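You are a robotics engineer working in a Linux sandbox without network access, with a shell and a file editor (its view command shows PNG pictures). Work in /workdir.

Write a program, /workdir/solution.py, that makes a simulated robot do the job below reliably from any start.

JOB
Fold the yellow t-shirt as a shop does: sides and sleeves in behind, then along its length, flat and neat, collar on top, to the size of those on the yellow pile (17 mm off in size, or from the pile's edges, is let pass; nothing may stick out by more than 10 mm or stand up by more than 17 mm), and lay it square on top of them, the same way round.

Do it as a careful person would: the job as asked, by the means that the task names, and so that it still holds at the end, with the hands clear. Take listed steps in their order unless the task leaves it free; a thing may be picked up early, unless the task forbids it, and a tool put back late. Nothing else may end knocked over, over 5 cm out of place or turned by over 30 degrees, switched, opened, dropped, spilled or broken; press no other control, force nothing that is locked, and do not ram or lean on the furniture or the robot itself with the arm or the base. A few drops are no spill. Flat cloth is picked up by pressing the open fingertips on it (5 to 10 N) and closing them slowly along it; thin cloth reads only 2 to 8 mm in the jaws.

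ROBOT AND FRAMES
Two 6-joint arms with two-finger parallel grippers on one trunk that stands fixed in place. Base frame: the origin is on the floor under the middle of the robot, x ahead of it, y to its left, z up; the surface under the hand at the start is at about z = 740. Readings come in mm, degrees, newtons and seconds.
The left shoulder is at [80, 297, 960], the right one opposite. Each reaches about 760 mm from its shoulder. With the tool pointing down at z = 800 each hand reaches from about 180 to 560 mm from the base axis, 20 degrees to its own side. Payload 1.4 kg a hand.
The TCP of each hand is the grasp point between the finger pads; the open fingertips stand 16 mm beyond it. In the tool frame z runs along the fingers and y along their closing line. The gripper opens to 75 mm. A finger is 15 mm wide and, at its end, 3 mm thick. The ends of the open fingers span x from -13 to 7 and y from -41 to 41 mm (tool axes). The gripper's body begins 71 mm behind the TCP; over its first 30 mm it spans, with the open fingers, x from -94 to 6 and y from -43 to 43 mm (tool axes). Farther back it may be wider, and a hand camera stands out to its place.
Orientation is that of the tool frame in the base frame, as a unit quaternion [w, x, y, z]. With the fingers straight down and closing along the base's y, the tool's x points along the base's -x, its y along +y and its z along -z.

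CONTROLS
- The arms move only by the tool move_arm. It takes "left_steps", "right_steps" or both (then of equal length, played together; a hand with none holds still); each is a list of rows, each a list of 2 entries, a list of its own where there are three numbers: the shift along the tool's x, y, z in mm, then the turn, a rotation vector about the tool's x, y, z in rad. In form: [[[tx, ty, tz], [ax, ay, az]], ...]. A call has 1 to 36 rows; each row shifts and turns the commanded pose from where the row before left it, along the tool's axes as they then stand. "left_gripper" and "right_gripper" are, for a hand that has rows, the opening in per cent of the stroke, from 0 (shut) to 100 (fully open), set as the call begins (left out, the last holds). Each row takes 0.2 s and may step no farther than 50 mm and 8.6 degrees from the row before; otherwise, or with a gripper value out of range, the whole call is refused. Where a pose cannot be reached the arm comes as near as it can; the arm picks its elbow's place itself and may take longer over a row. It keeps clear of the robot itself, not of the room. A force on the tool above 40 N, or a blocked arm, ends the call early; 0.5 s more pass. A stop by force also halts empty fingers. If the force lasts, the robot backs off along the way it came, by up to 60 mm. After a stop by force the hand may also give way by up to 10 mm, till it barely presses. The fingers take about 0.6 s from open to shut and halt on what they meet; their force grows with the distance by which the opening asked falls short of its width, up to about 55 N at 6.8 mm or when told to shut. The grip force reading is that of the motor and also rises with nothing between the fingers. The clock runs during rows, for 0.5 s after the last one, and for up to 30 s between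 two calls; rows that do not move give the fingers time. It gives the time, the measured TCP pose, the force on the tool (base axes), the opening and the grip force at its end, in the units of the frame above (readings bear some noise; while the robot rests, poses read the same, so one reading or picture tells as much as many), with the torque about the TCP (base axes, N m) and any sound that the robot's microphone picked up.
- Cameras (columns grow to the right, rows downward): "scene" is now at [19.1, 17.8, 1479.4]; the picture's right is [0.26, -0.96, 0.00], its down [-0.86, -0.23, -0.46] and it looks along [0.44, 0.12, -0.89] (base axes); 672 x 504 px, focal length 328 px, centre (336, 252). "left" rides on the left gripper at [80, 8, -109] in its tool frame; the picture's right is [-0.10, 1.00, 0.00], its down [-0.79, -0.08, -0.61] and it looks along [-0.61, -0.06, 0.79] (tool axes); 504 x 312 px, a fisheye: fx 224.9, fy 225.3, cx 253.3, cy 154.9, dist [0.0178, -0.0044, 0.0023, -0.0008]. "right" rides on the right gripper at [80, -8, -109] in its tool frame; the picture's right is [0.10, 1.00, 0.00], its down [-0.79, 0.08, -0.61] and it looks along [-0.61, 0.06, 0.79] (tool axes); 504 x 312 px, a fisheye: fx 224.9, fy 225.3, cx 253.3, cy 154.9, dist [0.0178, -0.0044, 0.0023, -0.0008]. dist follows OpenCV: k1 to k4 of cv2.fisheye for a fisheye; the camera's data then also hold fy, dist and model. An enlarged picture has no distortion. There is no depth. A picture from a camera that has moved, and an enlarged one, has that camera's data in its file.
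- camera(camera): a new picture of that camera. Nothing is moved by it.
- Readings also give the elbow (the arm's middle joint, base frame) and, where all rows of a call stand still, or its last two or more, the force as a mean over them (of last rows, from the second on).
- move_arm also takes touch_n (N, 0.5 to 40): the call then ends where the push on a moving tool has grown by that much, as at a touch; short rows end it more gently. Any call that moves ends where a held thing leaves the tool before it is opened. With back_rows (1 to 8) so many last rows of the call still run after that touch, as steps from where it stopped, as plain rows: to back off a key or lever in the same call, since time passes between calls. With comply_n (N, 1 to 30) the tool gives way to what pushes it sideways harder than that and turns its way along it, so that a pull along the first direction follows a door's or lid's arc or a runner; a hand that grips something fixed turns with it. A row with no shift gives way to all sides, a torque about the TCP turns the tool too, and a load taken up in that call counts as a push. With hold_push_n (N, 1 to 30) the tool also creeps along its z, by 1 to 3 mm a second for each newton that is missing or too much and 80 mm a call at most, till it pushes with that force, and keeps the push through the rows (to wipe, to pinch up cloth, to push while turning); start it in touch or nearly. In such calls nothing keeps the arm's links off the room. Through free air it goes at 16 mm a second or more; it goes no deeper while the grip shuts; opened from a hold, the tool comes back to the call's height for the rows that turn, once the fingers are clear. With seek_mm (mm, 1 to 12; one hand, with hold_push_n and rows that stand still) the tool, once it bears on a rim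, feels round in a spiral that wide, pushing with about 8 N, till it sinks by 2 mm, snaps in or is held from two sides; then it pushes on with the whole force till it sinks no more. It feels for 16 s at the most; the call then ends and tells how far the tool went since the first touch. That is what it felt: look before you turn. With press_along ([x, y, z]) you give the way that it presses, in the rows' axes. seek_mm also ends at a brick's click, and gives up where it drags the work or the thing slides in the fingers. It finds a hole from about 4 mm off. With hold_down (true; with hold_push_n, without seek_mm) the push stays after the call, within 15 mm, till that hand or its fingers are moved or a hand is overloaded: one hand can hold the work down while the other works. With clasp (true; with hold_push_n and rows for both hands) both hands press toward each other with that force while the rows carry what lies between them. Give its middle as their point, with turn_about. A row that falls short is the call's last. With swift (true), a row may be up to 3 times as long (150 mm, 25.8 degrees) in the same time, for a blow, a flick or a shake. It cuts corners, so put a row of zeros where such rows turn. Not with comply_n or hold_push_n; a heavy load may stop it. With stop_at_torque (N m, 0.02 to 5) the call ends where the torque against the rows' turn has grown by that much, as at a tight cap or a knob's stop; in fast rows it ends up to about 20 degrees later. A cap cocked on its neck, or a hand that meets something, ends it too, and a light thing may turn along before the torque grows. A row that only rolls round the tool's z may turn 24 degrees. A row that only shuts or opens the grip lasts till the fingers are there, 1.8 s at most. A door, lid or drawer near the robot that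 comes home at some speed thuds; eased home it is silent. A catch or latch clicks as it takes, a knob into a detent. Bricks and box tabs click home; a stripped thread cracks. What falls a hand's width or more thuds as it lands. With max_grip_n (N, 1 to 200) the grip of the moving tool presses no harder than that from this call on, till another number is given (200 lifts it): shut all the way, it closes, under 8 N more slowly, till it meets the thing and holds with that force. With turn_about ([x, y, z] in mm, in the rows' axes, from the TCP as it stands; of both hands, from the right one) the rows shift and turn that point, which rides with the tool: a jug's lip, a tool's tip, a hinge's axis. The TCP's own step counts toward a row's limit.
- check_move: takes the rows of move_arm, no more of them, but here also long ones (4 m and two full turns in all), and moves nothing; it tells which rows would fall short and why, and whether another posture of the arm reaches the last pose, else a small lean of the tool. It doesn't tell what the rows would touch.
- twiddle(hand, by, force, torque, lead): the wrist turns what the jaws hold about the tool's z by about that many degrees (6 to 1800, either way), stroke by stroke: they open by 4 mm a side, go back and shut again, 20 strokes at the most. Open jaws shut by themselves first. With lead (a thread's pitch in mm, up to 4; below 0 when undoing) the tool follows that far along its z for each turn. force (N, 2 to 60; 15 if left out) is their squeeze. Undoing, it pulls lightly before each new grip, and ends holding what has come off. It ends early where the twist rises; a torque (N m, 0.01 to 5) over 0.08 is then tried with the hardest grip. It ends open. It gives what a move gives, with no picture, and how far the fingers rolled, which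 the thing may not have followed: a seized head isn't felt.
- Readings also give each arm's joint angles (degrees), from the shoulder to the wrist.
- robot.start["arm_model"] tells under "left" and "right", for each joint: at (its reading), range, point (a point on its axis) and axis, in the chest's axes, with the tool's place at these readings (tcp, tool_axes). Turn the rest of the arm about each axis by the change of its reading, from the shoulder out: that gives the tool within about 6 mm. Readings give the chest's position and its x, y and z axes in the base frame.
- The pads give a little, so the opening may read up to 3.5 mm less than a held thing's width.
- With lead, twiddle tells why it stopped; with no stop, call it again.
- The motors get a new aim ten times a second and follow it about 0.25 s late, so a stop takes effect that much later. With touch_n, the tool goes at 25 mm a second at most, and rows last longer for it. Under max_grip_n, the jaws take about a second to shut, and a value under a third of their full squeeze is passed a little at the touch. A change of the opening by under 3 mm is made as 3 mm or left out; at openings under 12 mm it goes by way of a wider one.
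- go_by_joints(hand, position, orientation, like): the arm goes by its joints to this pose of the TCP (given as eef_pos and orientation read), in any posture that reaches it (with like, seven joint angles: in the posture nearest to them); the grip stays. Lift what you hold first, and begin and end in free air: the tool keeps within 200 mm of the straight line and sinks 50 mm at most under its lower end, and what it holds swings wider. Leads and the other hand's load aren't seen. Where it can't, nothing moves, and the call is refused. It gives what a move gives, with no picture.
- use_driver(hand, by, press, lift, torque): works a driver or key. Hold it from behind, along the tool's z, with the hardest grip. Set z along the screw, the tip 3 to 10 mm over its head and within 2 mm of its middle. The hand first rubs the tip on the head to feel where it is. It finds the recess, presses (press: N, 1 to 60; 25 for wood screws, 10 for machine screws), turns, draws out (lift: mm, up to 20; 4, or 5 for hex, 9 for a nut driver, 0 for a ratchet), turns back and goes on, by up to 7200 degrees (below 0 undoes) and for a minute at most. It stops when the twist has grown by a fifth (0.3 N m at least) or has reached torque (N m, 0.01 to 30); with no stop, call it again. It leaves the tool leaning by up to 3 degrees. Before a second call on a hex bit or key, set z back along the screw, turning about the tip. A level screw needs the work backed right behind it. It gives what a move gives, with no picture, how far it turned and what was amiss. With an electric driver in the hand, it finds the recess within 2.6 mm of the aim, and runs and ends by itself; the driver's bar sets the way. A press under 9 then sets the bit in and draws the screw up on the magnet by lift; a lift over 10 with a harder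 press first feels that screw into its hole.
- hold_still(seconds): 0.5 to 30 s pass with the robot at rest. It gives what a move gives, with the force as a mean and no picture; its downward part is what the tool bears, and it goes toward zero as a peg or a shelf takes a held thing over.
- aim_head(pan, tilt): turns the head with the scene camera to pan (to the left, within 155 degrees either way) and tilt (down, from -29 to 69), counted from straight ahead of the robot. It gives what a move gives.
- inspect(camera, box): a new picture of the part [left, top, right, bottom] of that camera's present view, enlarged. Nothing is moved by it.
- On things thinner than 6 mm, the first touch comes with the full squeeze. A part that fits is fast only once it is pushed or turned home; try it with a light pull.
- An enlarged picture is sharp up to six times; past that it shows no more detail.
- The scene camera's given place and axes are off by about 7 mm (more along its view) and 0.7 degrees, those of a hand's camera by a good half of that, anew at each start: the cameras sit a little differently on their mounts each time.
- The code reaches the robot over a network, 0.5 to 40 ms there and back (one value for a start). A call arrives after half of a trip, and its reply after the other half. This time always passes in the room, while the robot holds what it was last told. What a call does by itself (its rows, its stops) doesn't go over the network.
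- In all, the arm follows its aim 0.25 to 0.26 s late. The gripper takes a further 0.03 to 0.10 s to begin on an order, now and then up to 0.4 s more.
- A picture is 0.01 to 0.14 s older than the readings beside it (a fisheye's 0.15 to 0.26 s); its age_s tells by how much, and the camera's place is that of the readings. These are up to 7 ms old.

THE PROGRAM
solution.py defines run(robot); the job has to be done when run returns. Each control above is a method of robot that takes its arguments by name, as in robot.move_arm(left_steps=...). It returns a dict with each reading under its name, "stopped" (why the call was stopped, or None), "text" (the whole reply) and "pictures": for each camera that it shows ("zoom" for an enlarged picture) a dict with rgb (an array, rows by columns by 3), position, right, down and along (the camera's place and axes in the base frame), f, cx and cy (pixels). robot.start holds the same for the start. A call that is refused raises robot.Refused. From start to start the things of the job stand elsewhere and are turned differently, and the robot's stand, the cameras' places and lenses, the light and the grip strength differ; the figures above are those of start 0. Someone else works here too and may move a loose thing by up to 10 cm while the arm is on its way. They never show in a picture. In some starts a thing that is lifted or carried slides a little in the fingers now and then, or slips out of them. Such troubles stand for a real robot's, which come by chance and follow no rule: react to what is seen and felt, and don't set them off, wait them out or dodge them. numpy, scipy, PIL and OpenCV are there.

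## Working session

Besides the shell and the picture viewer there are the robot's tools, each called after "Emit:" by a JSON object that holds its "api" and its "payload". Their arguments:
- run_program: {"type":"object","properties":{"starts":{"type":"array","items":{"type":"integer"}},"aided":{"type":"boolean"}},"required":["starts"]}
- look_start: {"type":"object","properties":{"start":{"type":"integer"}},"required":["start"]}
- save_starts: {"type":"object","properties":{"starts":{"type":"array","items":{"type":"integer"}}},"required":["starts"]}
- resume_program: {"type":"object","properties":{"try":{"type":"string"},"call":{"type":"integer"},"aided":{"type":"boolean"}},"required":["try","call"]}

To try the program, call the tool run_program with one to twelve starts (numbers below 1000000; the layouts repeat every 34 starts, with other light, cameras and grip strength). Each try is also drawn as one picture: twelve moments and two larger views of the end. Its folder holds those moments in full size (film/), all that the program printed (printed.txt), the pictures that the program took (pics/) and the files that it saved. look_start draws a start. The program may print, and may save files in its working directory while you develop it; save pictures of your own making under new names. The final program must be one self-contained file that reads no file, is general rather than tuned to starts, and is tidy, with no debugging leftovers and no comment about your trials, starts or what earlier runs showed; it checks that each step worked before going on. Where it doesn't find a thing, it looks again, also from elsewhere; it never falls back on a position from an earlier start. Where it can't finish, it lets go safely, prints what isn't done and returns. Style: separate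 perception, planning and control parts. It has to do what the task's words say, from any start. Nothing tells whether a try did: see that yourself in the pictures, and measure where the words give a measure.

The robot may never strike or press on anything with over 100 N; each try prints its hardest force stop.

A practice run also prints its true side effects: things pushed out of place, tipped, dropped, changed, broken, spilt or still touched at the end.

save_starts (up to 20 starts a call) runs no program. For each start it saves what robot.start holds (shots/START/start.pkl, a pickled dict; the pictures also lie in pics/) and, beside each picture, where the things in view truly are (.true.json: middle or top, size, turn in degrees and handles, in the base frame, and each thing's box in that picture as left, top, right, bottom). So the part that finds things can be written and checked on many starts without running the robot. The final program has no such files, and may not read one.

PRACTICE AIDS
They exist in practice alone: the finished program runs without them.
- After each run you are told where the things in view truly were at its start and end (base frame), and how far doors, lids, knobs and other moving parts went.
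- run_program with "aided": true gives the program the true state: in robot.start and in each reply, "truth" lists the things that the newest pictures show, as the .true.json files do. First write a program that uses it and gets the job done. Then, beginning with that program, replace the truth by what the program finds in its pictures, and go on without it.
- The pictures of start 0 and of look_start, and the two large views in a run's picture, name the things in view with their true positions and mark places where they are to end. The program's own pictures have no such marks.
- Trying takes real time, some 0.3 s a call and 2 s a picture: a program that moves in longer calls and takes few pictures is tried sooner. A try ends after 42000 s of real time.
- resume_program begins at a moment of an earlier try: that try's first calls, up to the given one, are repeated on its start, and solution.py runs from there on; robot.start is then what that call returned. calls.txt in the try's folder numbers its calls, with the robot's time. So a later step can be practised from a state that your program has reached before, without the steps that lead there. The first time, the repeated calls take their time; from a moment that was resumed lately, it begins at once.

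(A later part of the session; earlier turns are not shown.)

```bash
cd /workdir/dev; cat head.py per.py per2.py per3.py
```

```text
import copy
from dataclasses import astuple, dataclass, replace

import cv2
import numpy as np
from scipy import ndimage
from scipy.optimize import least_squares
from scipy.spatial import cKDTree
from scipy.spatial.transform import Rotation as Rot

# ---------------------------------------------------------------- perception

TABLE_Z = 740.0
CLOTH_Z = 742.0


class Camera:
    """A picture with its lens and its pose in the base frame."""

    def __init__(self, picture):
        self.rgb = picture["rgb"]
        self.position = np.array(picture["position"], float)
        axes = np.array([picture["right"], picture["down"], picture["along"]], float).T
        self.axes = Rot.from_matrix(axes).as_matrix()
        self.focal = np.array([picture["f"], picture.get("fy", picture["f"])], float)
        self.centre = np.array([picture["cx"], picture["cy"]], float) - 0.5
        self.dist = np.array(picture["dist"]) if picture.get("model") == "fisheye" else None

    def moved(self, change, pivot=None):
        """The camera shifted by change[:3] (mm) and turned by change[3:] (rad) about the pivot."""
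        other = copy.copy(self)
        turn = Rot.from_rotvec(change[3:]).as_matrix()
        pivot = self.position if pivot is None else pivot
        other.position = pivot + turn @ (self.position - pivot) + change[:3]
        other.axes = turn @ self.axes
        return other

    def _bend(self, angle):
        return 1 + sum(k * angle ** (2 * i + 2) for i, k in enumerate(self.dist))

    def project(self, points):
        local = (np.asarray(points, float) - self.position) @ self.axes
        if self.dist is None:
            return self.centre + self.focal * local[..., :2] / local[..., 2:]
        radius = np.linalg.norm(local[..., :2], axis=-1, keepdims=True) + 1e-9
        angle = np.arctan2(radius, local[..., 2:])
        return self.centre + self.focal * local[..., :2] / radius * angle * self._bend(angle)

    def local_rays(self, pixels):
        flat = (np.asarray(pixels, float) - self.centre) / self.focal
        if self.dist is None:
            rays = np.concatenate([flat, np.ones_like(flat[..., :1])], -1)
            return rays / np.linalg.norm(rays, axis=-1, keepdims=True)
        radius = np.linalg.norm(flat, axis=-1, keepdims=True) + 1e-9
        angle = radius
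        for _ in range(5):
            angle = radius / self._bend(angle)
        return np.concatenate([flat / radius * np.sin(angle), np.cos(angle)], -1)

    def hit(self, local_rays, z):
        """Where rays meet the level plane at height z."""
        rays = local_rays @ self.axes.T
        return self.position[:2] + rays[..., :2] * (z - self.position[2]) / np.minimum(rays[..., 2:], -0.02)


def yellowness(rgb):
    """Green against blue with the tone curve undone, so that sun and shade read alike."""
    level = cv2.GaussianBlur(rgb.astype(np.float32), (0, 0), 0.8)
    light = np.log((level + 6) / (268 - level))
    return light[..., 1] - light[..., 2]


class Grid:
    """A view from above: rows run against x, columns against y."""

    def __init__(self, x_range=(60, 960), y_range=(-760, 700), cell=1.5):
        self.x1, self.y1, self.cell = x_range[1], y_range[1], cell
        self.xy = np.stack(np.meshgrid(np.arange(x_range[1], x_range[0], -cell),
                                       np.arange(y_range[1], y_range[0], -cell), indexing="ij"), -1)

    def index(self, xy):
        """(column, row) of base-frame points."""
        xy = np.asarray(xy, float)
        return np.stack([self.y1 - xy[..., 1], self.x1 - xy[..., 0]], -1) / self.cell

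    def point(self, index):
        index = np.asarray(index, float) * self.cell
        return np.stack([self.x1 - index[..., 1], self.y1 - index[..., 0]], -1)

    def render(self, camera, image, z):
        pixels = camera.project(np.dstack([self.xy, np.full(self.xy.shape[:2], z)])).astype(np.float32)
        return cv2.remap(image, pixels[..., 0], pixels[..., 1], cv2.INTER_LINEAR)

    def fill(self, polygon):
        mask = np.zeros(self.xy.shape[:2], np.uint8)
        cv2.fillPoly(mask, [np.round(self.index(polygon) * 16).astype(np.int32)], 1, shift=4)
        return mask

    def sample(self, image, xy):
        at = self.index(xy)
        return ndimage.map_coordinates(image, [at[..., 1], at[..., 0]], order=1, mode="nearest")

    def distance(self, mask):
        """Signed distance (mm) to the edge of the mask, below zero inside."""
        mask = mask.astype(np.uint8)
        outside = cv2.distanceTransform(1 - mask, cv2.DIST_L2, cv2.DIST_MASK_PRECISE)
        inside = cv2.distanceTransform(mask, cv2.DIST_L2, cv2.DIST_MASK_PRECISE)
        return cv2.GaussianBlur((outside - inside + mask - 0.5) * self.cell, (0, 0), 1.0)


def direction(degrees):
    return np.array([np.cos(np.radians(degrees)), np.sin(np.radians(degrees))])


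def bearing(way):
    return float(np.degrees(np.arctan2(way[1], way[0])))


class Frame:
    """A place on the table: u runs from hem to collar, v to the left of that."""

    def __init__(self, origin, angle):
        self.origin, self.angle = np.array(origin, float), float(angle)
        self.u, self.v = direction(angle), direction(angle + 90)

    def at(self, u, v):
        return self.origin + np.multiply.outer(u, self.u) + np.multiply.outer(v, self.v)

    def local(self, xy):
        return (np.asarray(xy) - self.origin) @ np.array([self.u, self.v]).T


# Half the outline of the flat shirt, (u, v) in mm from the middle of the hem.
HALF_OUTLINE = np.array([(0, 164.5), (259, 165), (261, 169), (251, 195), (252, 204), (330, 256), (339, 255),
                         (363, 216), (388, 170), (406, 127), (430, 65), (442, 53), (433, 42), (428, 22), (427, 0)])
OUTLINE = np.vstack([HALF_OUTLINE, HALF_OUTLINE[-2::-1] * (1, -1)])


def cloth_level(yellow, where):
    """The yellowness half way between the table's and the cloth's."""
    values = yellow[where]
    level = 0.8
    for _ in range(3):
        if (values > level).sum() < 50 or (values < level).sum() < 50:
            break
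        level = (np.median(values[values > level]) + np.median(values[values < level])) / 2
    return float(np.clip(level, 0.55, 1.15))


def edge_rays(camera):
    """Rays (camera axes) to the places where cloth meets table, leaving out the dark robot."""
    yellow = yellowness(camera.rgb)
    bright = cv2.GaussianBlur(camera.rgb.max(2).astype(np.float32), (0, 0), 0.8)
    level = cloth_level(yellow, bright > 70)
    cloth = yellow > level
    if not (cloth & (bright > 70)).any():
        return np.zeros((0, 3))
    dark = bright < 0.5 * np.percentile(bright[cloth & (bright > 70)], 25)
    usable = ~ndimage.binary_dilation(dark, iterations=4)
    pixels = []
    for axis, (a, b) in enumerate(((np.s_[:, :-1], np.s_[:, 1:]), (np.s_[:-1], np.s_[1:]))):
        rows, columns = np.nonzero((cloth[a] != cloth[b]) & usable[a])
        found = np.c_[columns, rows].astype(float)
        first, second = yellow[a][rows, columns], yellow[b][rows, columns]
        found[:, axis] += (level - first) / (second - first)
        pixels.append(found)
    return camera.local_rays(np.vstack(pixels))


def register(camera, grid, field, prior, pivot=None, z=CLOTH_Z):
    """Move the camera till the cloth edges that it sees lie on those of the distance field.

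    Returns the move, its covariance, and the share and number of edge points that then agree.
    """
    rays = edge_rays(camera)
    rays = rays[(rays @ camera.axes.T)[:, 2] < -0.15]
    rays = rays[np.abs(grid.sample(field, camera.hit(rays, z))) < 80]
    rays = rays[::max(1, len(rays) // 500)]
    change = np.zeros(6)
    if len(rays) < 30:
        return change, prior, 0.0, 0
    steps = np.diag([0.3] * 3 + [0.001] * 3)
    belief = np.linalg.inv(prior)
    for width in (40, 30, 20, 14, 10, 7, 5, 4, 3, 2.5, 2, 2, 2):
        gap = grid.sample(field, camera.moved(change, pivot).hit(rays, z))
        slope = np.array([(grid.sample(field, camera.moved(change + s, pivot).hit(rays, z)) - gap) / s.sum()
                          for s in steps]).T
        noise = np.maximum(np.linalg.norm(slope[:, 3:], axis=1) / camera.focal[0], 1.0)
        weight = 1 / (1 + (gap / noise / width) ** 2) ** 2 / noise ** 2 / (4 * width ** 2)
        normal = slope.T @ (weight[:, None] * slope) + belief
        change -= np.linalg.solve(normal, slope.T @ (weight * gap) + belief @ change)
    agree = np.abs(gap) < 2.5 * noise
    return change, np.linalg.inv(normal), float(agree.mean()), int(agree.sum())


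def fingertip_pixel(camera, expected):
    """The point of the dark finger near the expected pixel, or None where it doesn't stand out."""
    column, row = np.round(expected).astype(int)
    left, top = column - 24, row - 24
    window = cv2.GaussianBlur(camera.rgb.max(2).astype(np.float32), (0, 0), 0.7)[top:top + 60, left:left + 49]
    finger, ground = np.percentile(window[-15:], 10), np.percentile(window[:8], 10)
    if ground < 1.7 * finger + 10:
        return None
    labels, count = ndimage.label(window < (finger + ground) / 2)
    if not labels[-1].any():
        return None
    rows, columns = np.nonzero(labels == np.bincount(labels[-1])[1:].argmax() + 1)
    point = rows <= rows.min() + 2
    if rows.min() < 3 or point.sum() > 24:
        return None
    return np.array([columns[point].mean() + left, rows.min() + top])


class View:
    """What the scene camera shows of the table, seen from above."""

    def __init__(self, cameras, z=CLOTH_Z):
        self.grid, self.cameras = Grid(), cameras
        self.cloth = self.mask(z)

    def image(self, make, z):
        """One top view from all pictures; later, closer ones lie over earlier ones."""
        merged = None
        for camera in self.cameras:
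            layer = self.grid.render(camera, make(camera.rgb), z)
            seen = self.grid.render(camera, np.ones(camera.rgb.shape[:2], np.float32), z) > 0.999
            if merged is None:
                merged = layer
            merged[seen] = layer[seen]
        return merged

    def mask(self, z):
        """Yellow cloth, as if all of it lay at height z."""
        yellow = self.image(yellowness, z)
        colour = cv2.GaussianBlur(self.image(lambda rgb: rgb.astype(np.float32), z), (0, 0), 2)
        lit = colour.max(2) > 45
        mask = (yellow > cloth_level(yellow, lit)) & lit & (colour[..., 1] > 0.56 * colour[..., 0])
        return ndimage.binary_fill_holes(ndimage.binary_opening(mask, iterations=2))

    def blob(self, near, z=None):
        """The patch of cloth that covers most of the given polygon, or None."""
        labels, _ = ndimage.label(self.cloth if z is None else self.mask(z))
        counts = np.bincount(labels[self.grid.fill(near) > 0], minlength=2)[1:]
        return labels == counts.argmax() + 1 if counts.max() > 500 else None

    def contour(self, mask):
        contours, _ = cv2.findContours(mask.astype(np.uint8), cv2.RETR_EXTERNAL, cv2.CHAIN_APPROX_NONE)
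        return self.grid.point(max(contours, key=len)[:, 0])


def find_flat_shirt(view):
    """The frame of the spread-out shirt and the share of its outline that is seen, by template search."""
    grid, step = view.grid, 4
    coarse = cv2.resize(view.cloth.astype(np.float32), None, fx=1 / step, fy=1 / step, interpolation=cv2.INTER_AREA)
    size = 60
    coarse = cv2.copyMakeBorder(coarse, size, size, size, size, cv2.BORDER_CONSTANT) - 0.5
    best = (-np.inf,)
    for angle in range(-180, 180, 4):
        shape = Frame((0, 0), angle).at(OUTLINE[:, 0] - 220, OUTLINE[:, 1])
        body = np.zeros((2 * size + 1, 2 * size + 1), np.uint8)
        cv2.fillPoly(body, [np.round(size - shape[:, ::-1] / (grid.cell * step)).astype(np.int32)], 1)
        rim = cv2.dilate(body, np.ones((7, 7), np.uint8)) - body
        _, score, _, place = cv2.minMaxLoc(cv2.matchTemplate(coarse, body - rim.astype(np.float32), cv2.TM_CCORR))
        best = max(best, (score, angle, place))
    _, angle, place = best
    middle = grid.point((np.array(place) + 0.5) * step)
    return fit_outline(view, Frame(middle - 220 * direction(angle), angle), OUTLINE)


def fit_outline(view, frame, outline, mask=None):
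    """Shift and turn the frame till the outline lies on the cloth's edge; also gives the share that does."""
    field = view.grid.distance(view.cloth if mask is None else mask)
    points = along_outline(outline, 5)

    def gaps(x):
        return view.grid.sample(field, Frame(x[:2], x[2]).at(*points.T))

    x = np.r_[frame.origin, frame.angle]
    for width in (12, 4):
        x = least_squares(gaps, x, loss="cauchy", f_scale=width, x_scale=[1, 1, 0.2], diff_step=None).x
    return Frame(x[:2], x[2]), float((np.abs(gaps(x)) < 8).mean())


def patch(view, mask, frame, u_range=(-60, 520), v_range=(-300, 300)):
    """The mask resampled in the frame's own axes, a millimetre a cell, with the u and v of its rows and columns."""
    u, v = np.arange(*u_range, dtype=float), np.arange(*v_range, dtype=float)
    return view.grid.sample(mask.astype(np.float32), frame.at(*np.meshgrid(u, v, indexing="ij"))) > 0.5, u, v


def side_edge(view, mask, frame, side, u_range):
    """u and v along the cloth's left (side 1) or right (side -1) edge."""
    cells, u, v = patch(view, mask, frame, u_range)
    rows = cells.any(1)
    return u[rows], side * np.where(cells[rows], side * v, -np.inf).max(1)


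def end_edge(view, mask, frame, end, v_range):
    """v and u along the cloth's collar-side (end 1) or hem-side (end -1) edge."""
    cells, u, v = patch(view, mask, frame, v_range=v_range)
    columns = cells.any(0)
    return v[columns], end * np.where(cells[:, columns].T, end * u, -np.inf).max(1)


def line_fit(x, y):
    """Slope and offset of a line through the points, little swayed by bumps."""
    fit = np.polyfit(x, y, 1)
    for _ in range(5):
        fit = np.polyfit(x, y, 1, w=1 / np.hypot(1, (y - np.polyval(fit, x)) / 3))
    return fit


def square_up(view, mask, frame, length):
    """The frame moved onto a folded piece: u along its side edges, the origin in the middle of its near end."""
    for _ in range(2):
        left, right = (line_fit(*side_edge(view, mask, frame, side, (20, length - 45))) for side in (1, -1))
        slope, offset = (left + right) / 2
        frame = Frame(frame.at(0, offset), frame.angle + np.degrees(np.arctan(slope)))
        frame = Frame(frame.at(np.median(end_edge(view, mask, frame, -1, (-70, 70))[1]), 0), frame.angle)
    return frame


def along_outline(outline, spacing):
    return np.vstack([np.linspace(a, b, max(1, int(np.linalg.norm(b - a) / spacing)), endpoint=False)
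                      for a, b in zip(outline, np.roll(outline, -1, 0))])


def outward_normals(ring, reach):
    tangent = np.roll(ring, -reach, 0) - np.roll(ring, reach, 0)
    area = (ring[:, 0] * np.roll(ring[:, 1], -1) - ring[:, 1] * np.roll(ring[:, 0], -1)).sum()
    return np.sign(area) * tangent[:, ::-1] * (1, -1) / (np.linalg.norm(tangent, axis=1, keepdims=True) + 1e-9)


class Shape:
    """An outline bent smoothly onto the cloth's edge: tells where each point of the pattern has got to."""

    KNOTS = np.array([(u, v) for u in (0, 110, 220, 330, 440) for v in (-260, -130, 0, 130, 260)], float)
    FREEDOM = np.r_[40, 25, 25, [9] * len(KNOTS)]

    def __init__(self, edge, frame, outline):
        self.start, self.weights = frame, np.zeros((len(self.FREEDOM), 2))
        points, edge = along_outline(outline, 5), frame.local(edge)
        edge_normals, basis = outward_normals(edge, 4)[::3], self._basis(points)
        edge = edge[::3]
        for width in (30, 30, 20, 20, 14, 10, 10, 7, 7, 5, 5, 4, 4):
            bent = points + basis @ self.weights
            normals = outward_normals(bent, 1)
            ours, theirs = np.c_[bent, width * normals], np.c_[edge, width * edge_normals]
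            i = np.r_[np.arange(len(bent)), cKDTree(ours).query(theirs)[1]]
            j = np.r_[cKDTree(theirs).query(ours)[1], np.arange(len(edge))]
            gaps = np.linalg.norm(edge[j] - bent[i], axis=1)
            trust = 1 / (1 + (gaps / width) ** 2) / width
            ways = np.vstack([normals[i], 0.15 * normals[i, ::-1] * (1, -1)]) * np.tile(trust, 2)[:, None]
            rows = (np.tile(basis[i], (2, 1))[:, :, None] * ways[:, None]).reshape(len(ways), -1)
            wanted = (np.tile(edge[j] - points[i], (2, 1)) * ways).sum(1)
            self.weights = np.linalg.solve(rows.T @ rows + 4 * np.eye(rows.shape[1]), rows.T @ wanted).reshape(-1, 2)
        self.share = float((gaps < 8).mean())
        self.strain = float(np.abs(self.weights[1:]).max())
        middle = self.at(np.array([0.0, 430.0]), np.zeros(2))
        self.frame = Frame(middle[0], frame.angle + bearing(np.diff(frame.local(middle), axis=0)[0]))

    def _basis(self, points):
        bumps = np.exp(-((points[..., None, :] - self.KNOTS) ** 2).sum(-1) / (2 * 110 ** 2))
        return np.concatenate([np.ones_like(points[..., :1]), (points - (220, 0)) / 200, bumps], -1) * self.FREEDOM

    def at(self, u, v):
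        points = np.stack([u, v], -1).astype(float)
        return self.start.at(*(points + self._basis(points) @ self.weights).T)

PILE_LENGTH, PILE_WIDTH, PILE_Z = 229.0, 189.0, 773.0
# Half the outline of a folded shirt, (u, v) in mm from the middle of its fold.
HALF_FOLDED = np.array([(0, 0), (1, 50), (9, 85), (25, 91), (200, 91), (204, 88), (213, 62), (221, 50), (214, 38), (210, 0)])
FOLDED = np.vstack([HALF_FOLDED, HALF_FOLDED[-2:0:-1] * (1, -1)])


def centred(middle, angle, length):
    return Frame(np.asarray(middle, float) - length / 2 * direction(angle), angle)


def match_outline(grid, evidence, outline, angles):
    """The frame in which the outline holds most of the evidence and has least of it around."""
    step, size, middle = 4, 60, outline[:, 0].max() / 2
    coarse = cv2.resize(evidence.astype(np.float32), None, fx=1 / step, fy=1 / step, interpolation=cv2.INTER_AREA)
    coarse = cv2.copyMakeBorder(coarse, size, size, size, size, cv2.BORDER_CONSTANT, value=-0.5)
    best = (-np.inf,)
    for angle in angles:
        shape = Frame((0, 0), angle).at(outline[:, 0] - middle, outline[:, 1])
        body = np.zeros((2 * size + 1, 2 * size + 1), np.uint8)
        cv2.fillPoly(body, [np.round(size - shape[:, ::-1] / (grid.cell * step)).astype(np.int32)], 1)
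        rim = cv2.dilate(body, np.ones((7, 7), np.uint8)) - body
        _, score, _, place = cv2.minMaxLoc(cv2.matchTemplate(coarse, body - rim.astype(np.float32), cv2.TM_CCORR))
        best = max(best, (score, angle, place))
    _, angle, place = best
    return centred(grid.point((np.array(place) + 0.5) * step), angle, 2 * middle)


def seen_at(camera, xy, z, plane):
    """Where points at height z appear in a top view that is drawn for the height of the plane."""
    foot, height = camera.position[:2], camera.position[2]
    return foot + (xy - foot) * (height - plane) / (height - z)


def find_pile(view, shirt):
    """The frame of the pile's top shirt and the share of its outline that is seen; the shirt's polygon is left out."""
    grid, camera, top = view.grid, view.cameras[-1], PILE_Z - 5
    mask = view.mask(top)
    unknown = cv2.dilate(grid.fill(seen_at(camera, shirt, CLOTH_Z, top)), np.ones((9, 9), np.uint8)) > 0
    unknown |= grid.fill(seen_at(camera, PLATE_TOP, PLATE[1, 2], top)) > 0
    frame = match_outline(grid, np.where(unknown, -0.1, mask - 0.5), FOLDED, range(-90, 90, 4))
    field, points = grid.distance(mask & ~unknown), along_outline(FOLDED, 4)
    facing = ((camera.position[:2] - frame.at(*points.T)) * (outward_normals(points, 3) @ [frame.u, frame.v])).sum(1) > 0
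    clear = grid.sample(grid.distance(unknown), frame.at(*points.T)) > 20

    def gaps(x):
        edge = Frame(x[:2], x[2]).at(*points.T)
        edge[facing] = seen_at(camera, edge[facing], TABLE_Z + 4, top)
        return (grid.sample(field, edge) * np.where(facing, 0.3, 1.0))[clear]

    x = np.r_[frame.origin, frame.angle]
    for width in (12, 3):
        x = least_squares(gaps, x, loss="cauchy", f_scale=width, x_scale=[1, 1, 0.4]).x
    return Frame(x[:2], x[2]), float((np.abs(gaps(x)) < 6).mean())


PLATE_TOP = np.array([(-120, -415), (163, -415), (163, 415), (-120, 415)], float)


def sample_picture(camera, image, frame, u, v, z):
    """The image as seen from above on the level plane at z: rows along u, columns along v."""
    xy = frame.at(*np.meshgrid(u, v, indexing="ij"))
    pixels = camera.project(np.dstack([xy, np.broadcast_to(z, xy.shape[:2])])).astype(np.float32)
    return cv2.remap(image, pixels[..., 0], pixels[..., 1], cv2.INTER_LINEAR)


def ink(rgb):
    """1 on the print, which is darker and less red than the cloth round it; 0 on cloth, table and robot."""
    level = cv2.GaussianBlur(rgb.astype(np.float32), (0, 0), 1.0)
    light = np.log((level + 6) / (268 - level))
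    red, yellow = light[..., 0] - light[..., 1], light[..., 1] - light[..., 2]
    cloth = (yellow > 0.8) & (level[..., 0] > 60)
    if not cloth.any():
        return np.zeros_like(red)
    pale = np.clip((np.median(red[cloth]) - red - 0.15) / 0.3, 0, 1)
    coloured = np.clip((yellow - 0.2 * np.median(yellow[cloth])) / 0.1, 0, 1)
    return pale * coloured * (light[..., 1] < np.percentile(light[..., 1][cloth], 80))


class Print:
    """The print on the folded shirt, by which the shirt is followed where its edges don't stand out."""

    U, V, CELL = (6, 170), (-57, 58), 1.5

    def __init__(self, camera, frame, z):
        self.template = self._patch(camera, ink(camera.rgb), frame, z, 0)

    def _patch(self, camera, image, frame, z, margin):
        u, v = (np.arange(a - margin, b + margin, self.CELL) for a, b in (self.U, self.V))
        return cv2.GaussianBlur(sample_picture(camera, image, frame, u, v, z), (0, 0), 1.2)

    def find(self, camera, guess, z, reach=45, turn=24):
        """The shirt's frame and how well the print matches there (1 at best)."""
        image, found = ink(camera.rgb), []
        for angle in guess.angle + np.arange(-turn, turn + 1, 1.5):
            frame = centred(guess.at(100, 0), angle, 200)
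            scores = cv2.matchTemplate(self._patch(camera, image, frame, z, reach), self.template, cv2.TM_CCOEFF_NORMED)
            _, score, _, (column, row) = cv2.minMaxLoc(np.nan_to_num(scores))
            found.append((score, angle, *frame.at(100 + row * self.CELL - reach, column * self.CELL - reach)))
        found = np.array(found)
        _, angle, x, y = np.average(found, 0, np.exp((found[:, 0] - found[:, 0].max()) / 0.015))
        return centred((x, y), angle, 200), float(found[:, 0].max())


def follow_edges(view, mask, model, guess, reach=45, turn=21):
    """The frame in which most of the model's outline (u, v and outward normal) lies on edges between cloth and table."""
    grid = view.grid
    bright = cv2.GaussianBlur(view.image(lambda rgb: rgb.max(2).astype(np.float32), CLOTH_Z), (0, 0), 1.0)
    dark = ndimage.binary_dilation(bright < 0.5 * np.percentile(bright[mask], 25), iterations=3) & ~mask
    field = grid.distance(mask)
    points, normals = model[:, :2], model[:, 2:]
    pivot = points.mean(0)

    def place(x):
        frame = Frame((0, 0), guess.angle + x[2])
        return Frame(guess.at(*(pivot + x[:2])) - frame.at(*pivot), frame.angle)

    def gaps(x):
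        frame = place(x)
        hidden = grid.sample(dark.astype(np.float32), frame.at(*(points + 5 * normals).T)) > 0.5
        return np.where(hidden, 4.0, grid.sample(field, frame.at(*points.T)))

    starts = [(du, dv, da) for du in (-0.6 * reach, 0, 0.6 * reach) for dv in (-0.6 * reach, 0, 0.6 * reach)
              for da in (-0.5 * turn, 0.5 * turn)]
    fits = [least_squares(gaps, x, loss="cauchy", f_scale=6, x_scale=[1, 1, 0.6], max_nfev=15) for x in
            sorted(starts, key=lambda x: np.minimum(np.abs(gaps(np.array(x))), 25).sum())[:3]]
    x = least_squares(gaps, min(fits, key=lambda fit: fit.cost).x, loss="cauchy", f_scale=2.5, x_scale=[1, 1, 0.6], max_nfev=15).x
    return place(x), float((np.abs(gaps(x)) < 3.5).mean())
```

```bash
cd /workdir/dev; cat kin.py; cat fake.py; cat tops.py zs.py
```

```text
# ---------------------------------------------------------------- kinematics

HANDS = ("left", "right")
OTHER = {"left": "right", "right": "left"}
UP = np.array([0.0, 0.0, 1.0])
TIP = np.array([-2.0, 0.0, 16.0])          # middle of the fingers' ends, tool axes
TIP_HALF_WIDTH = 8.0
PLATE = np.array([[-120.0, -415.0, 820.0], [163.0, 415.0, 882.0]])      # the slab that carries the arms
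JOINT_LIMITS = np.radians([[-130, 130], [-60, 105], [34, 152], [-81, 81], [12, 168], [-112, 112]])
# Balls (link, x, y, z, radius) that hold an arm: upper arm, forearm, wrist and hand, each in its own axes.
ARM_BALLS = np.array([[0, 0, 0, 0, 50], [0, 65, 0, 2, 44], [0, 132, 0, 0, 50], [0, 201, 0, 0, 48], [0, 280, 0, 2, 60],
                      [1, 61, 0, 26, 46], [1, 31, 0, 58, 85], [1, 115, 0, 10, 40], [1, 162, 0, 0, 30],
                      [1, 211, 0, 18, 42], [1, 250, 0, -22, 39], [2, 14, 0, -2, 49], [2, 96, 0, 24, 35],
                      [3, 85, 0, -118, 18], [3, 40, 0, -115, 10], [3, -85, 53, -64, 15], [3, -85, -53, -64, 15],
                      [3, -46, 0, -159, 32], [3, -44, 0, -100, 35], [3, -15, 45, -48, 15], [3, -15, -45, -48, 15],
                      [3, -3, 30, 0, 10], [3, -3, -30, 0, 10]])
ARM_GAP = 38.0
PLATE_GAP = 18.0
JOINT_STEP = 0.25
# Balls (x, y, z, radius; tool axes) round the camera, the gripper's body and the wrist.
HAND_BALLS = np.array([[80, 0, -109, 27], [40, 0, -115, 12], [-88, 37, -80, 10], [-88, -37, -80, 10],
                       [0, 37, -80, 10], [0, -37, -80, 10], [-44, 0, -140, 45], [-44, 0, -205, 52]], float)


def turn_matrix(axis, angle):
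    return cv2.Rodrigues(np.asarray(axis, float) * angle)[0]


def quaternion_matrix(q):
    return Rot.from_quat([q[1], q[2], q[3], q[0]]).as_matrix()


def cross(a, b):
    return a[..., [1, 2, 0]] * b[..., [2, 0, 1]] - a[..., [2, 0, 1]] * b[..., [1, 2, 0]]


def ball_gaps(a, b):
    return np.linalg.norm(a[:, None] - b[None], axis=2) - ARM_BALLS[:, 4, None] - ARM_BALLS[:, 4]


@dataclass
class Goal:
    """Where the fingertips are to be, and how the hand should stand (degrees).

    The jaws close across the heading. Lean points the fingers along the heading, tilt points them to its left.
    Slack 0 holds tilt and heading fast, slack 1 lets them yield to the reach; the lean always yields.
    """
    tip: np.ndarray
    heading: float
    lean: float = 0.0
    tilt: float = 0.0
    slack: float = 0.0
    floor: float = TABLE_Z

    def toward(self, other, share):
        return Goal(*(a + (b - a) * share for a, b in zip(astuple(self), astuple(other))))

    def but(self, shift=(0, 0, 0), **changes):
        return replace(self, tip=self.tip + np.asarray(shift, float), **changes)


class Chain:
    """One arm's joints and links."""

    JOINTS = [0, 1, 3, 4, 5, 6]

    def __init__(self, start, hand):
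        model = start["arm_model"][hand]
        chest_axes, chest = np.array(start["chest axes"]), np.array(start["chest position"])
        self.zero = np.radians(np.array(model["at"])[self.JOINTS])
        self.points = np.array(model["point"])[self.JOINTS] @ chest_axes + chest
        axes = np.array(model["axis"])[self.JOINTS] @ chest_axes
        self.axes = axes / np.linalg.norm(axes, axis=1, keepdims=True)
        self.tcp = np.array(start[hand + "_eef_pos"], float)
        self.tool = quaternion_matrix(start[hand + "_orientation"])
        self.shift, self.offsets = np.zeros(3), np.zeros(6)
        self.side = 1 if hand == "left" else -1
        self.caution = 0            # raised to keep farther from the joints' ends and from the other arm

    def forward(self, q, shift=0.0):
        """TCP, tool axes, and a point on and the axis of each joint."""
        turn, place, points, axes = np.eye(3), np.zeros(3) + shift, [], []
        for axis, point, angle in zip(self.axes, self.points, q - self.zero):
            points.append(turn @ point + place)
            axes.append(turn @ axis)
            turn = turn @ turn_matrix(axis, angle)
            place = points[-1] - turn @ point
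        return turn @ self.tcp + place, turn @ self.tool, np.array(points), np.array(axes)

    def tip(self, q):
        tcp, tool, _, _ = self.forward(q, self.shift)
        return tcp + tool @ TIP - UP * TIP_HALF_WIDTH * abs(tool[2, 0])

    def goal(self, q, near_heading):
        """The goal that this posture fulfils."""
        tool = self.forward(q)[1]
        heading = np.degrees(np.arctan2(-tool[0, 1], tool[1, 1]))
        heading = near_heading + (heading - near_heading + 180) % 360 - 180
        return Goal(self.tip(q), heading, np.degrees(np.arctan2(-tool[2, 0], -tool[2, 2])),
                    np.degrees(np.arcsin(tool[2, 1])))

    def balls(self, q):
        """Centres of the ARM_BALLS, as the robot itself reckons them."""
        tcp, tool, points, axes = self.forward(q - self.offsets)
        along = np.diff(points[1:5], axis=0)
        along /= np.linalg.norm(along, axis=1, keepdims=True)
        frames = np.r_[np.stack([along, np.tile(axes[1], (3, 1)), cross(along, axes[1])], -1), [tool]]
        link = ARM_BALLS[:, 0]
        return np.r_[points[1:4], [tcp]][link] + np.einsum("kij,kj->ki", frames[link], ARM_BALLS[:, 1:4])

    def _errors(self, q, goal, other, before):
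        """Weighted misses of the goal, of the joint limits and of the clearances, and their slopes."""
        tcp, tool, points, axes = self.forward(q, self.shift)
        ahead, left = np.r_[direction(goal.heading), 0], np.r_[direction(goal.heading + 90), 0]
        end = tcp + tool @ TIP
        misses = [(end - UP * TIP_HALF_WIDTH * abs(tool[2, 0]) - goal.tip) / 0.3]
        slopes = [cross(axes, end - points).T / 0.3]
        tilt, lean = np.radians(goal.tilt), np.radians(goal.lean)
        upright = UP * np.cos(tilt) - left * np.sin(tilt)
        beside = ahead * np.cos(lean) + upright * np.sin(lean)
        for axis, normal, give in ((tool[:, 1], upright, 0.7 + 14 * goal.slack), (tool[:, 1], ahead, 3 + 12 * goal.slack),
                                   (tool[:, 2], beside, 15)):
            misses.append([axis @ normal / np.radians(give)])
            slopes.append([cross(axes, axis) @ normal / np.radians(give)])
        beyond = q - self.offsets - np.clip(q - self.offsets, *(JOINT_LIMITS + self.caution * np.radians([3, -3])).T)
        if before is not None:
            beyond += q - np.clip(q, before - JOINT_STEP, before + JOINT_STEP)
        misses.append(beyond / 0.005)
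        slopes.append(np.diag(beyond != 0) / 0.005)
        centres = tcp + HAND_BALLS[:, :3] @ tool.T
        for centre, room in zip(centres, centres[:, 2] - goal.floor - HAND_BALLS[:, 3] - 10):
            if room < 0:
                misses.append([room])
                slopes.append([cross(axes, centre - points) @ UP])
        own = self.balls(q) if other is not None or end[0] < 360 else None
        if own is not None:
            off_plate = own - np.clip(own, *PLATE)
            off_plate[~off_plate.any(1)] = (1e-3, 0, 0)
            rooms = np.linalg.norm(off_plate, axis=1) - ARM_BALLS[:, 4] - PLATE_GAP - 8 * self.caution
            for i in np.nonzero((rooms < 0) & (ARM_BALLS[:, 0] == 3))[0]:
                misses.append([rooms[i]])
                slopes.append([cross(axes, own[i] - points) @ off_plate[i] / np.linalg.norm(off_plate[i])])
        if other is not None:
            gaps = ball_gaps(own, other) - 12 * self.caution
            for i in np.nonzero(gaps.min(1) < ARM_GAP)[0]:
                way = own[i] - other[gaps[i].argmin()]
                moving = np.arange(6) < (2, 3, 4, 6)[ARM_BALLS[i, 0]]
                misses.append([(gaps[i].min() - ARM_GAP) / 2])
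                slopes.append([cross(axes, own[i] - points) @ way / np.linalg.norm(way) * moving / 2])
        return np.concatenate(misses), np.vstack(slopes)

    def guess(self, goal):
        """A rough posture for the goal."""
        base = self.points[0]
        toward = bearing(goal.tip - base)
        roll = (goal.heading - toward + 180) % 360 - 180
        return np.radians([toward * np.sign(self.axes[0, 2]), 35, 95, 40, 90, np.clip(roll, -105, 105) * self.side])

    def solve(self, goal, q=None, other=None, before=None):
        """The posture that best meets the goal, and its miss (under 10 is good).

        It keeps clear of the other arm's balls, and within one row's step of the posture before.
        """
        q = self.guess(goal) if q is None else q
        misses, slopes = self._errors(q, goal, other, before)
        damping = 2.0
        for _ in range(60):
            step = -np.linalg.solve(slopes.T @ slopes + damping * np.eye(6), slopes.T @ misses)
            step *= min(1.0, 0.15 / (np.abs(step).max() + 1e-12))
            q = q + step
            misses, slopes = self._errors(q, goal, other, before)
            if np.abs(step).max() < 3e-4:
                break
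            damping *= 1.18
        return q, float(misses @ misses)


def solve_both(chains, goals, postures, steady=False):
    """Postures for the hands that have goals, clear of each other; the worst miss; and the gap between the arms."""
    before, postures, misses = postures if steady else {}, dict(postures), {}
    for hand, goal in goals.items():
        postures[hand], misses[hand] = chains[hand].solve(goal, postures.get(hand), None, before.get(hand))
    for _ in range(4):
        balls = {hand: chains[hand].balls(postures[hand]) for hand in HANDS}
        gap = ball_gaps(*balls.values()).min()
        if gap - 12 * chains["left"].caution > ARM_GAP - 4:
            break
        for hand, goal in goals.items():
            free = postures[hand]
            best, misses[hand] = chains[hand].solve(goal, free, balls[OTHER[hand]], before.get(hand))
            postures[hand] = best if len(goals) == 1 or _ > 0 or hand != next(iter(goals)) else (best + free) / 2
            balls[hand] = chains[hand].balls(postures[hand])
    return postures, max(misses.values()), float(ball_gaps(*balls.values()).min())
"""dry run: perfect arms, still pictures"""
import sys,os,pickle,json,numpy as np
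os.makedirs('/tmp/fake_start'+sys.argv[1],exist_ok=True); os.chdir('/tmp/fake_start'+sys.argv[1]); open('log.txt','w')
exec(open('/workdir/solution.py').read())
s=int(sys.argv[1])%34
class R:
    class Refused(Exception): pass
    def __init__(self):
        self.start=pickle.load(open(f'/workdir/shots/{s}/start.pkl','rb')); self.r=dict(self.start); self.r['stopped']=None
        self.r['truth']=json.load(open(f'/workdir/shots/{s}/pics/000_scene.true.json'))['things']
        self.C={h:Chain(self.start,h) for h in HANDS}; self.q={h:self.C[h].zero.copy() for h in HANDS}; self.cmd={h:(self.C[h].tcp,self.C[h].tool) for h in HANDS}
    def aim_head(self,**k): return self.r
    def hold_still(self,**k): return self.r
    def camera(self,camera): return self.r
    def inspect(self,camera,box): return dict(self.r,pictures={'zoom':self.r['pictures']['scene']})
    def move_arm(self,**k):
        self.n=getattr(self,"n",0)+1
        for h in HANDS:
            if h+'_steps' not in k: continue
            assert len(k[h+'_steps'])<=36
            for sh,tu in k[h+'_steps']:
                assert np.linalg.norm(sh)<=50 and np.linalg.norm(tu)<=.15
                p,T=self.cmd[h]; self.cmd[h]=p,T=p+T@sh,T@Rot.from_rotvec(tu).as_matrix()
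                for _ in range(4):
                    a,A,pts,ax=self.C[h].forward(self.q[h]); Jm=np.vstack([cross(ax,a-pts).T,ax.T*100])
                    self.q[h]=self.q[h]+np.linalg.solve(Jm.T@Jm+np.eye(6),Jm.T@np.r_[p-a,100*Rot.from_matrix(T@A.T).as_rotvec()])
            a,A,_,_=self.C[h].forward(self.q[h]); d=np.degrees(self.q[h])
            self.r[h+'_joint angles']=[d[0],d[1],0,*d[2:]]; self.r[h+'_eef_pos']=a; x=Rot.from_matrix(A).as_quat(); self.r[h+'_orientation']=[x[3],*x[:3]]
            if h+'_gripper' in k: self.r[h+'_opening']=max(k[h+'_gripper']*.75,2.5)
            n=len(k[h+'_steps'])
        self.r['t']+=n*.2+.5
        return dict(self.r)
FRICTION=FRICTION*0
Arm.learn_place=lambda *a,**k:True; Arm.learn_fingers=lambda *a,**k:None

_n=[0]; _S=Shape
class Shape:
    share=1.;strain=0.
    def __init__(self,edge,frame,outline): self.frame=frame
    def at(self,u,v): return self.frame.at(u,v)
def side_edge(view,mask,frame,side,r): u=np.arange(*r,dtype=float); return u,np.full(len(u),90.*side)
def square_up(view,mask,frame,length): _n[0]=length; return frame
def end_edge(view,mask,frame,end,r): v=np.arange(*r,dtype=float); return v,np.full(len(v),float(_n[0]) if end>0 else 0.)
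def fit_box(view,mask,frame): return frame,229,189
View.blob=lambda self,near,z=None: self.grid.fill(near)>0
_r=R(); _t=_r.r['truth']; _Q=[centred(_t[1]['centre'][:2],_t[1]['yaw']+90,229) if len(_t)>1 else centred((409,-442),-17,229)]
find_pile=lambda view,other:(_Q[0],1.0)
Job.press=lambda self,goals,*a,**k: self.m.glide([goals])
follow_edges=lambda view,mask,model,guess,*a:(guess,1.0)
class Print:
    def __init__(self,*a): pass
    def find(self,camera,guess,z): return guess,1.0
os.environ["FAKE"]="1"
run(_r); print('t',_r.r['t'])
import sys,glob,os,numpy as np,cv2
from viz import sheet
from PIL import Image
# tops.py RUN names(comma) width [starts]
runs=sorted(glob.glob(f'/workdir/runs/{sys.argv[1]}_start*'),key=lambda p:int(p.split('start')[-1].split('_')[0]))
if len(sys.argv)>4: runs=[r for r in runs if r.split('start')[-1] in sys.argv[4].split(',')]
names=sys.argv[2].split(','); w=int(sys.argv[3]); ims=[]
runs=[r for r in runs if any(os.path.exists(f'{r}/top_{n}.png') for n in names)]
for r in runs:
    for n in names:
        f=f'{r}/top_{n}.png'
        i=np.array(Image.open(f).convert('RGB')) if os.path.exists(f) else np.zeros((560,560,3),np.uint8)
        i=cv2.resize(i,(w,int(w*i.shape[0]/i.shape[1])),interpolation=cv2.INTER_AREA); cv2.putText(i,r.split('start')[-1]+':'+n,(3,14),0,.5,(255,255,255),2); cv2.putText(i,r.split('start')[-1]+':'+n,(3,14),0,.5,(0,0,0),1); ims.append(i)
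cols=max(1,1700//w//len(names))*len(names)
sheet(ims,'/tmp/a.png',cols)
import sys,glob,numpy as np,cv2
from viz import sheet
from PIL import Image
# zs.py RUN starts indices width cols [pattern]
ims=[];w=int(sys.argv[4]);pat=sys.argv[6] if len(sys.argv)>6 else 'pics/*zoom.png'
for s in sys.argv[2].split(','):
    fs=sorted(glob.glob(f'/workdir/runs/{sys.argv[1]}_start{s}*/{pat}'))
    for k in sys.argv[3].split(','):
        i=np.array(Image.open(fs[int(k)]).convert('RGB')); i=cv2.resize(i,(w,w*i.shape[0]//i.shape[1]),interpolation=cv2.INTER_AREA)
        cv2.putText(i,f'{s}:{k}',(3,14),0,.5,(255,255,255),2); cv2.putText(i,f'{s}:{k}',(3,14),0,.5,(0,0,0),1); ims.append(i)
sheet(ims,'/tmp/a.png',int(sys.argv[5]))
```

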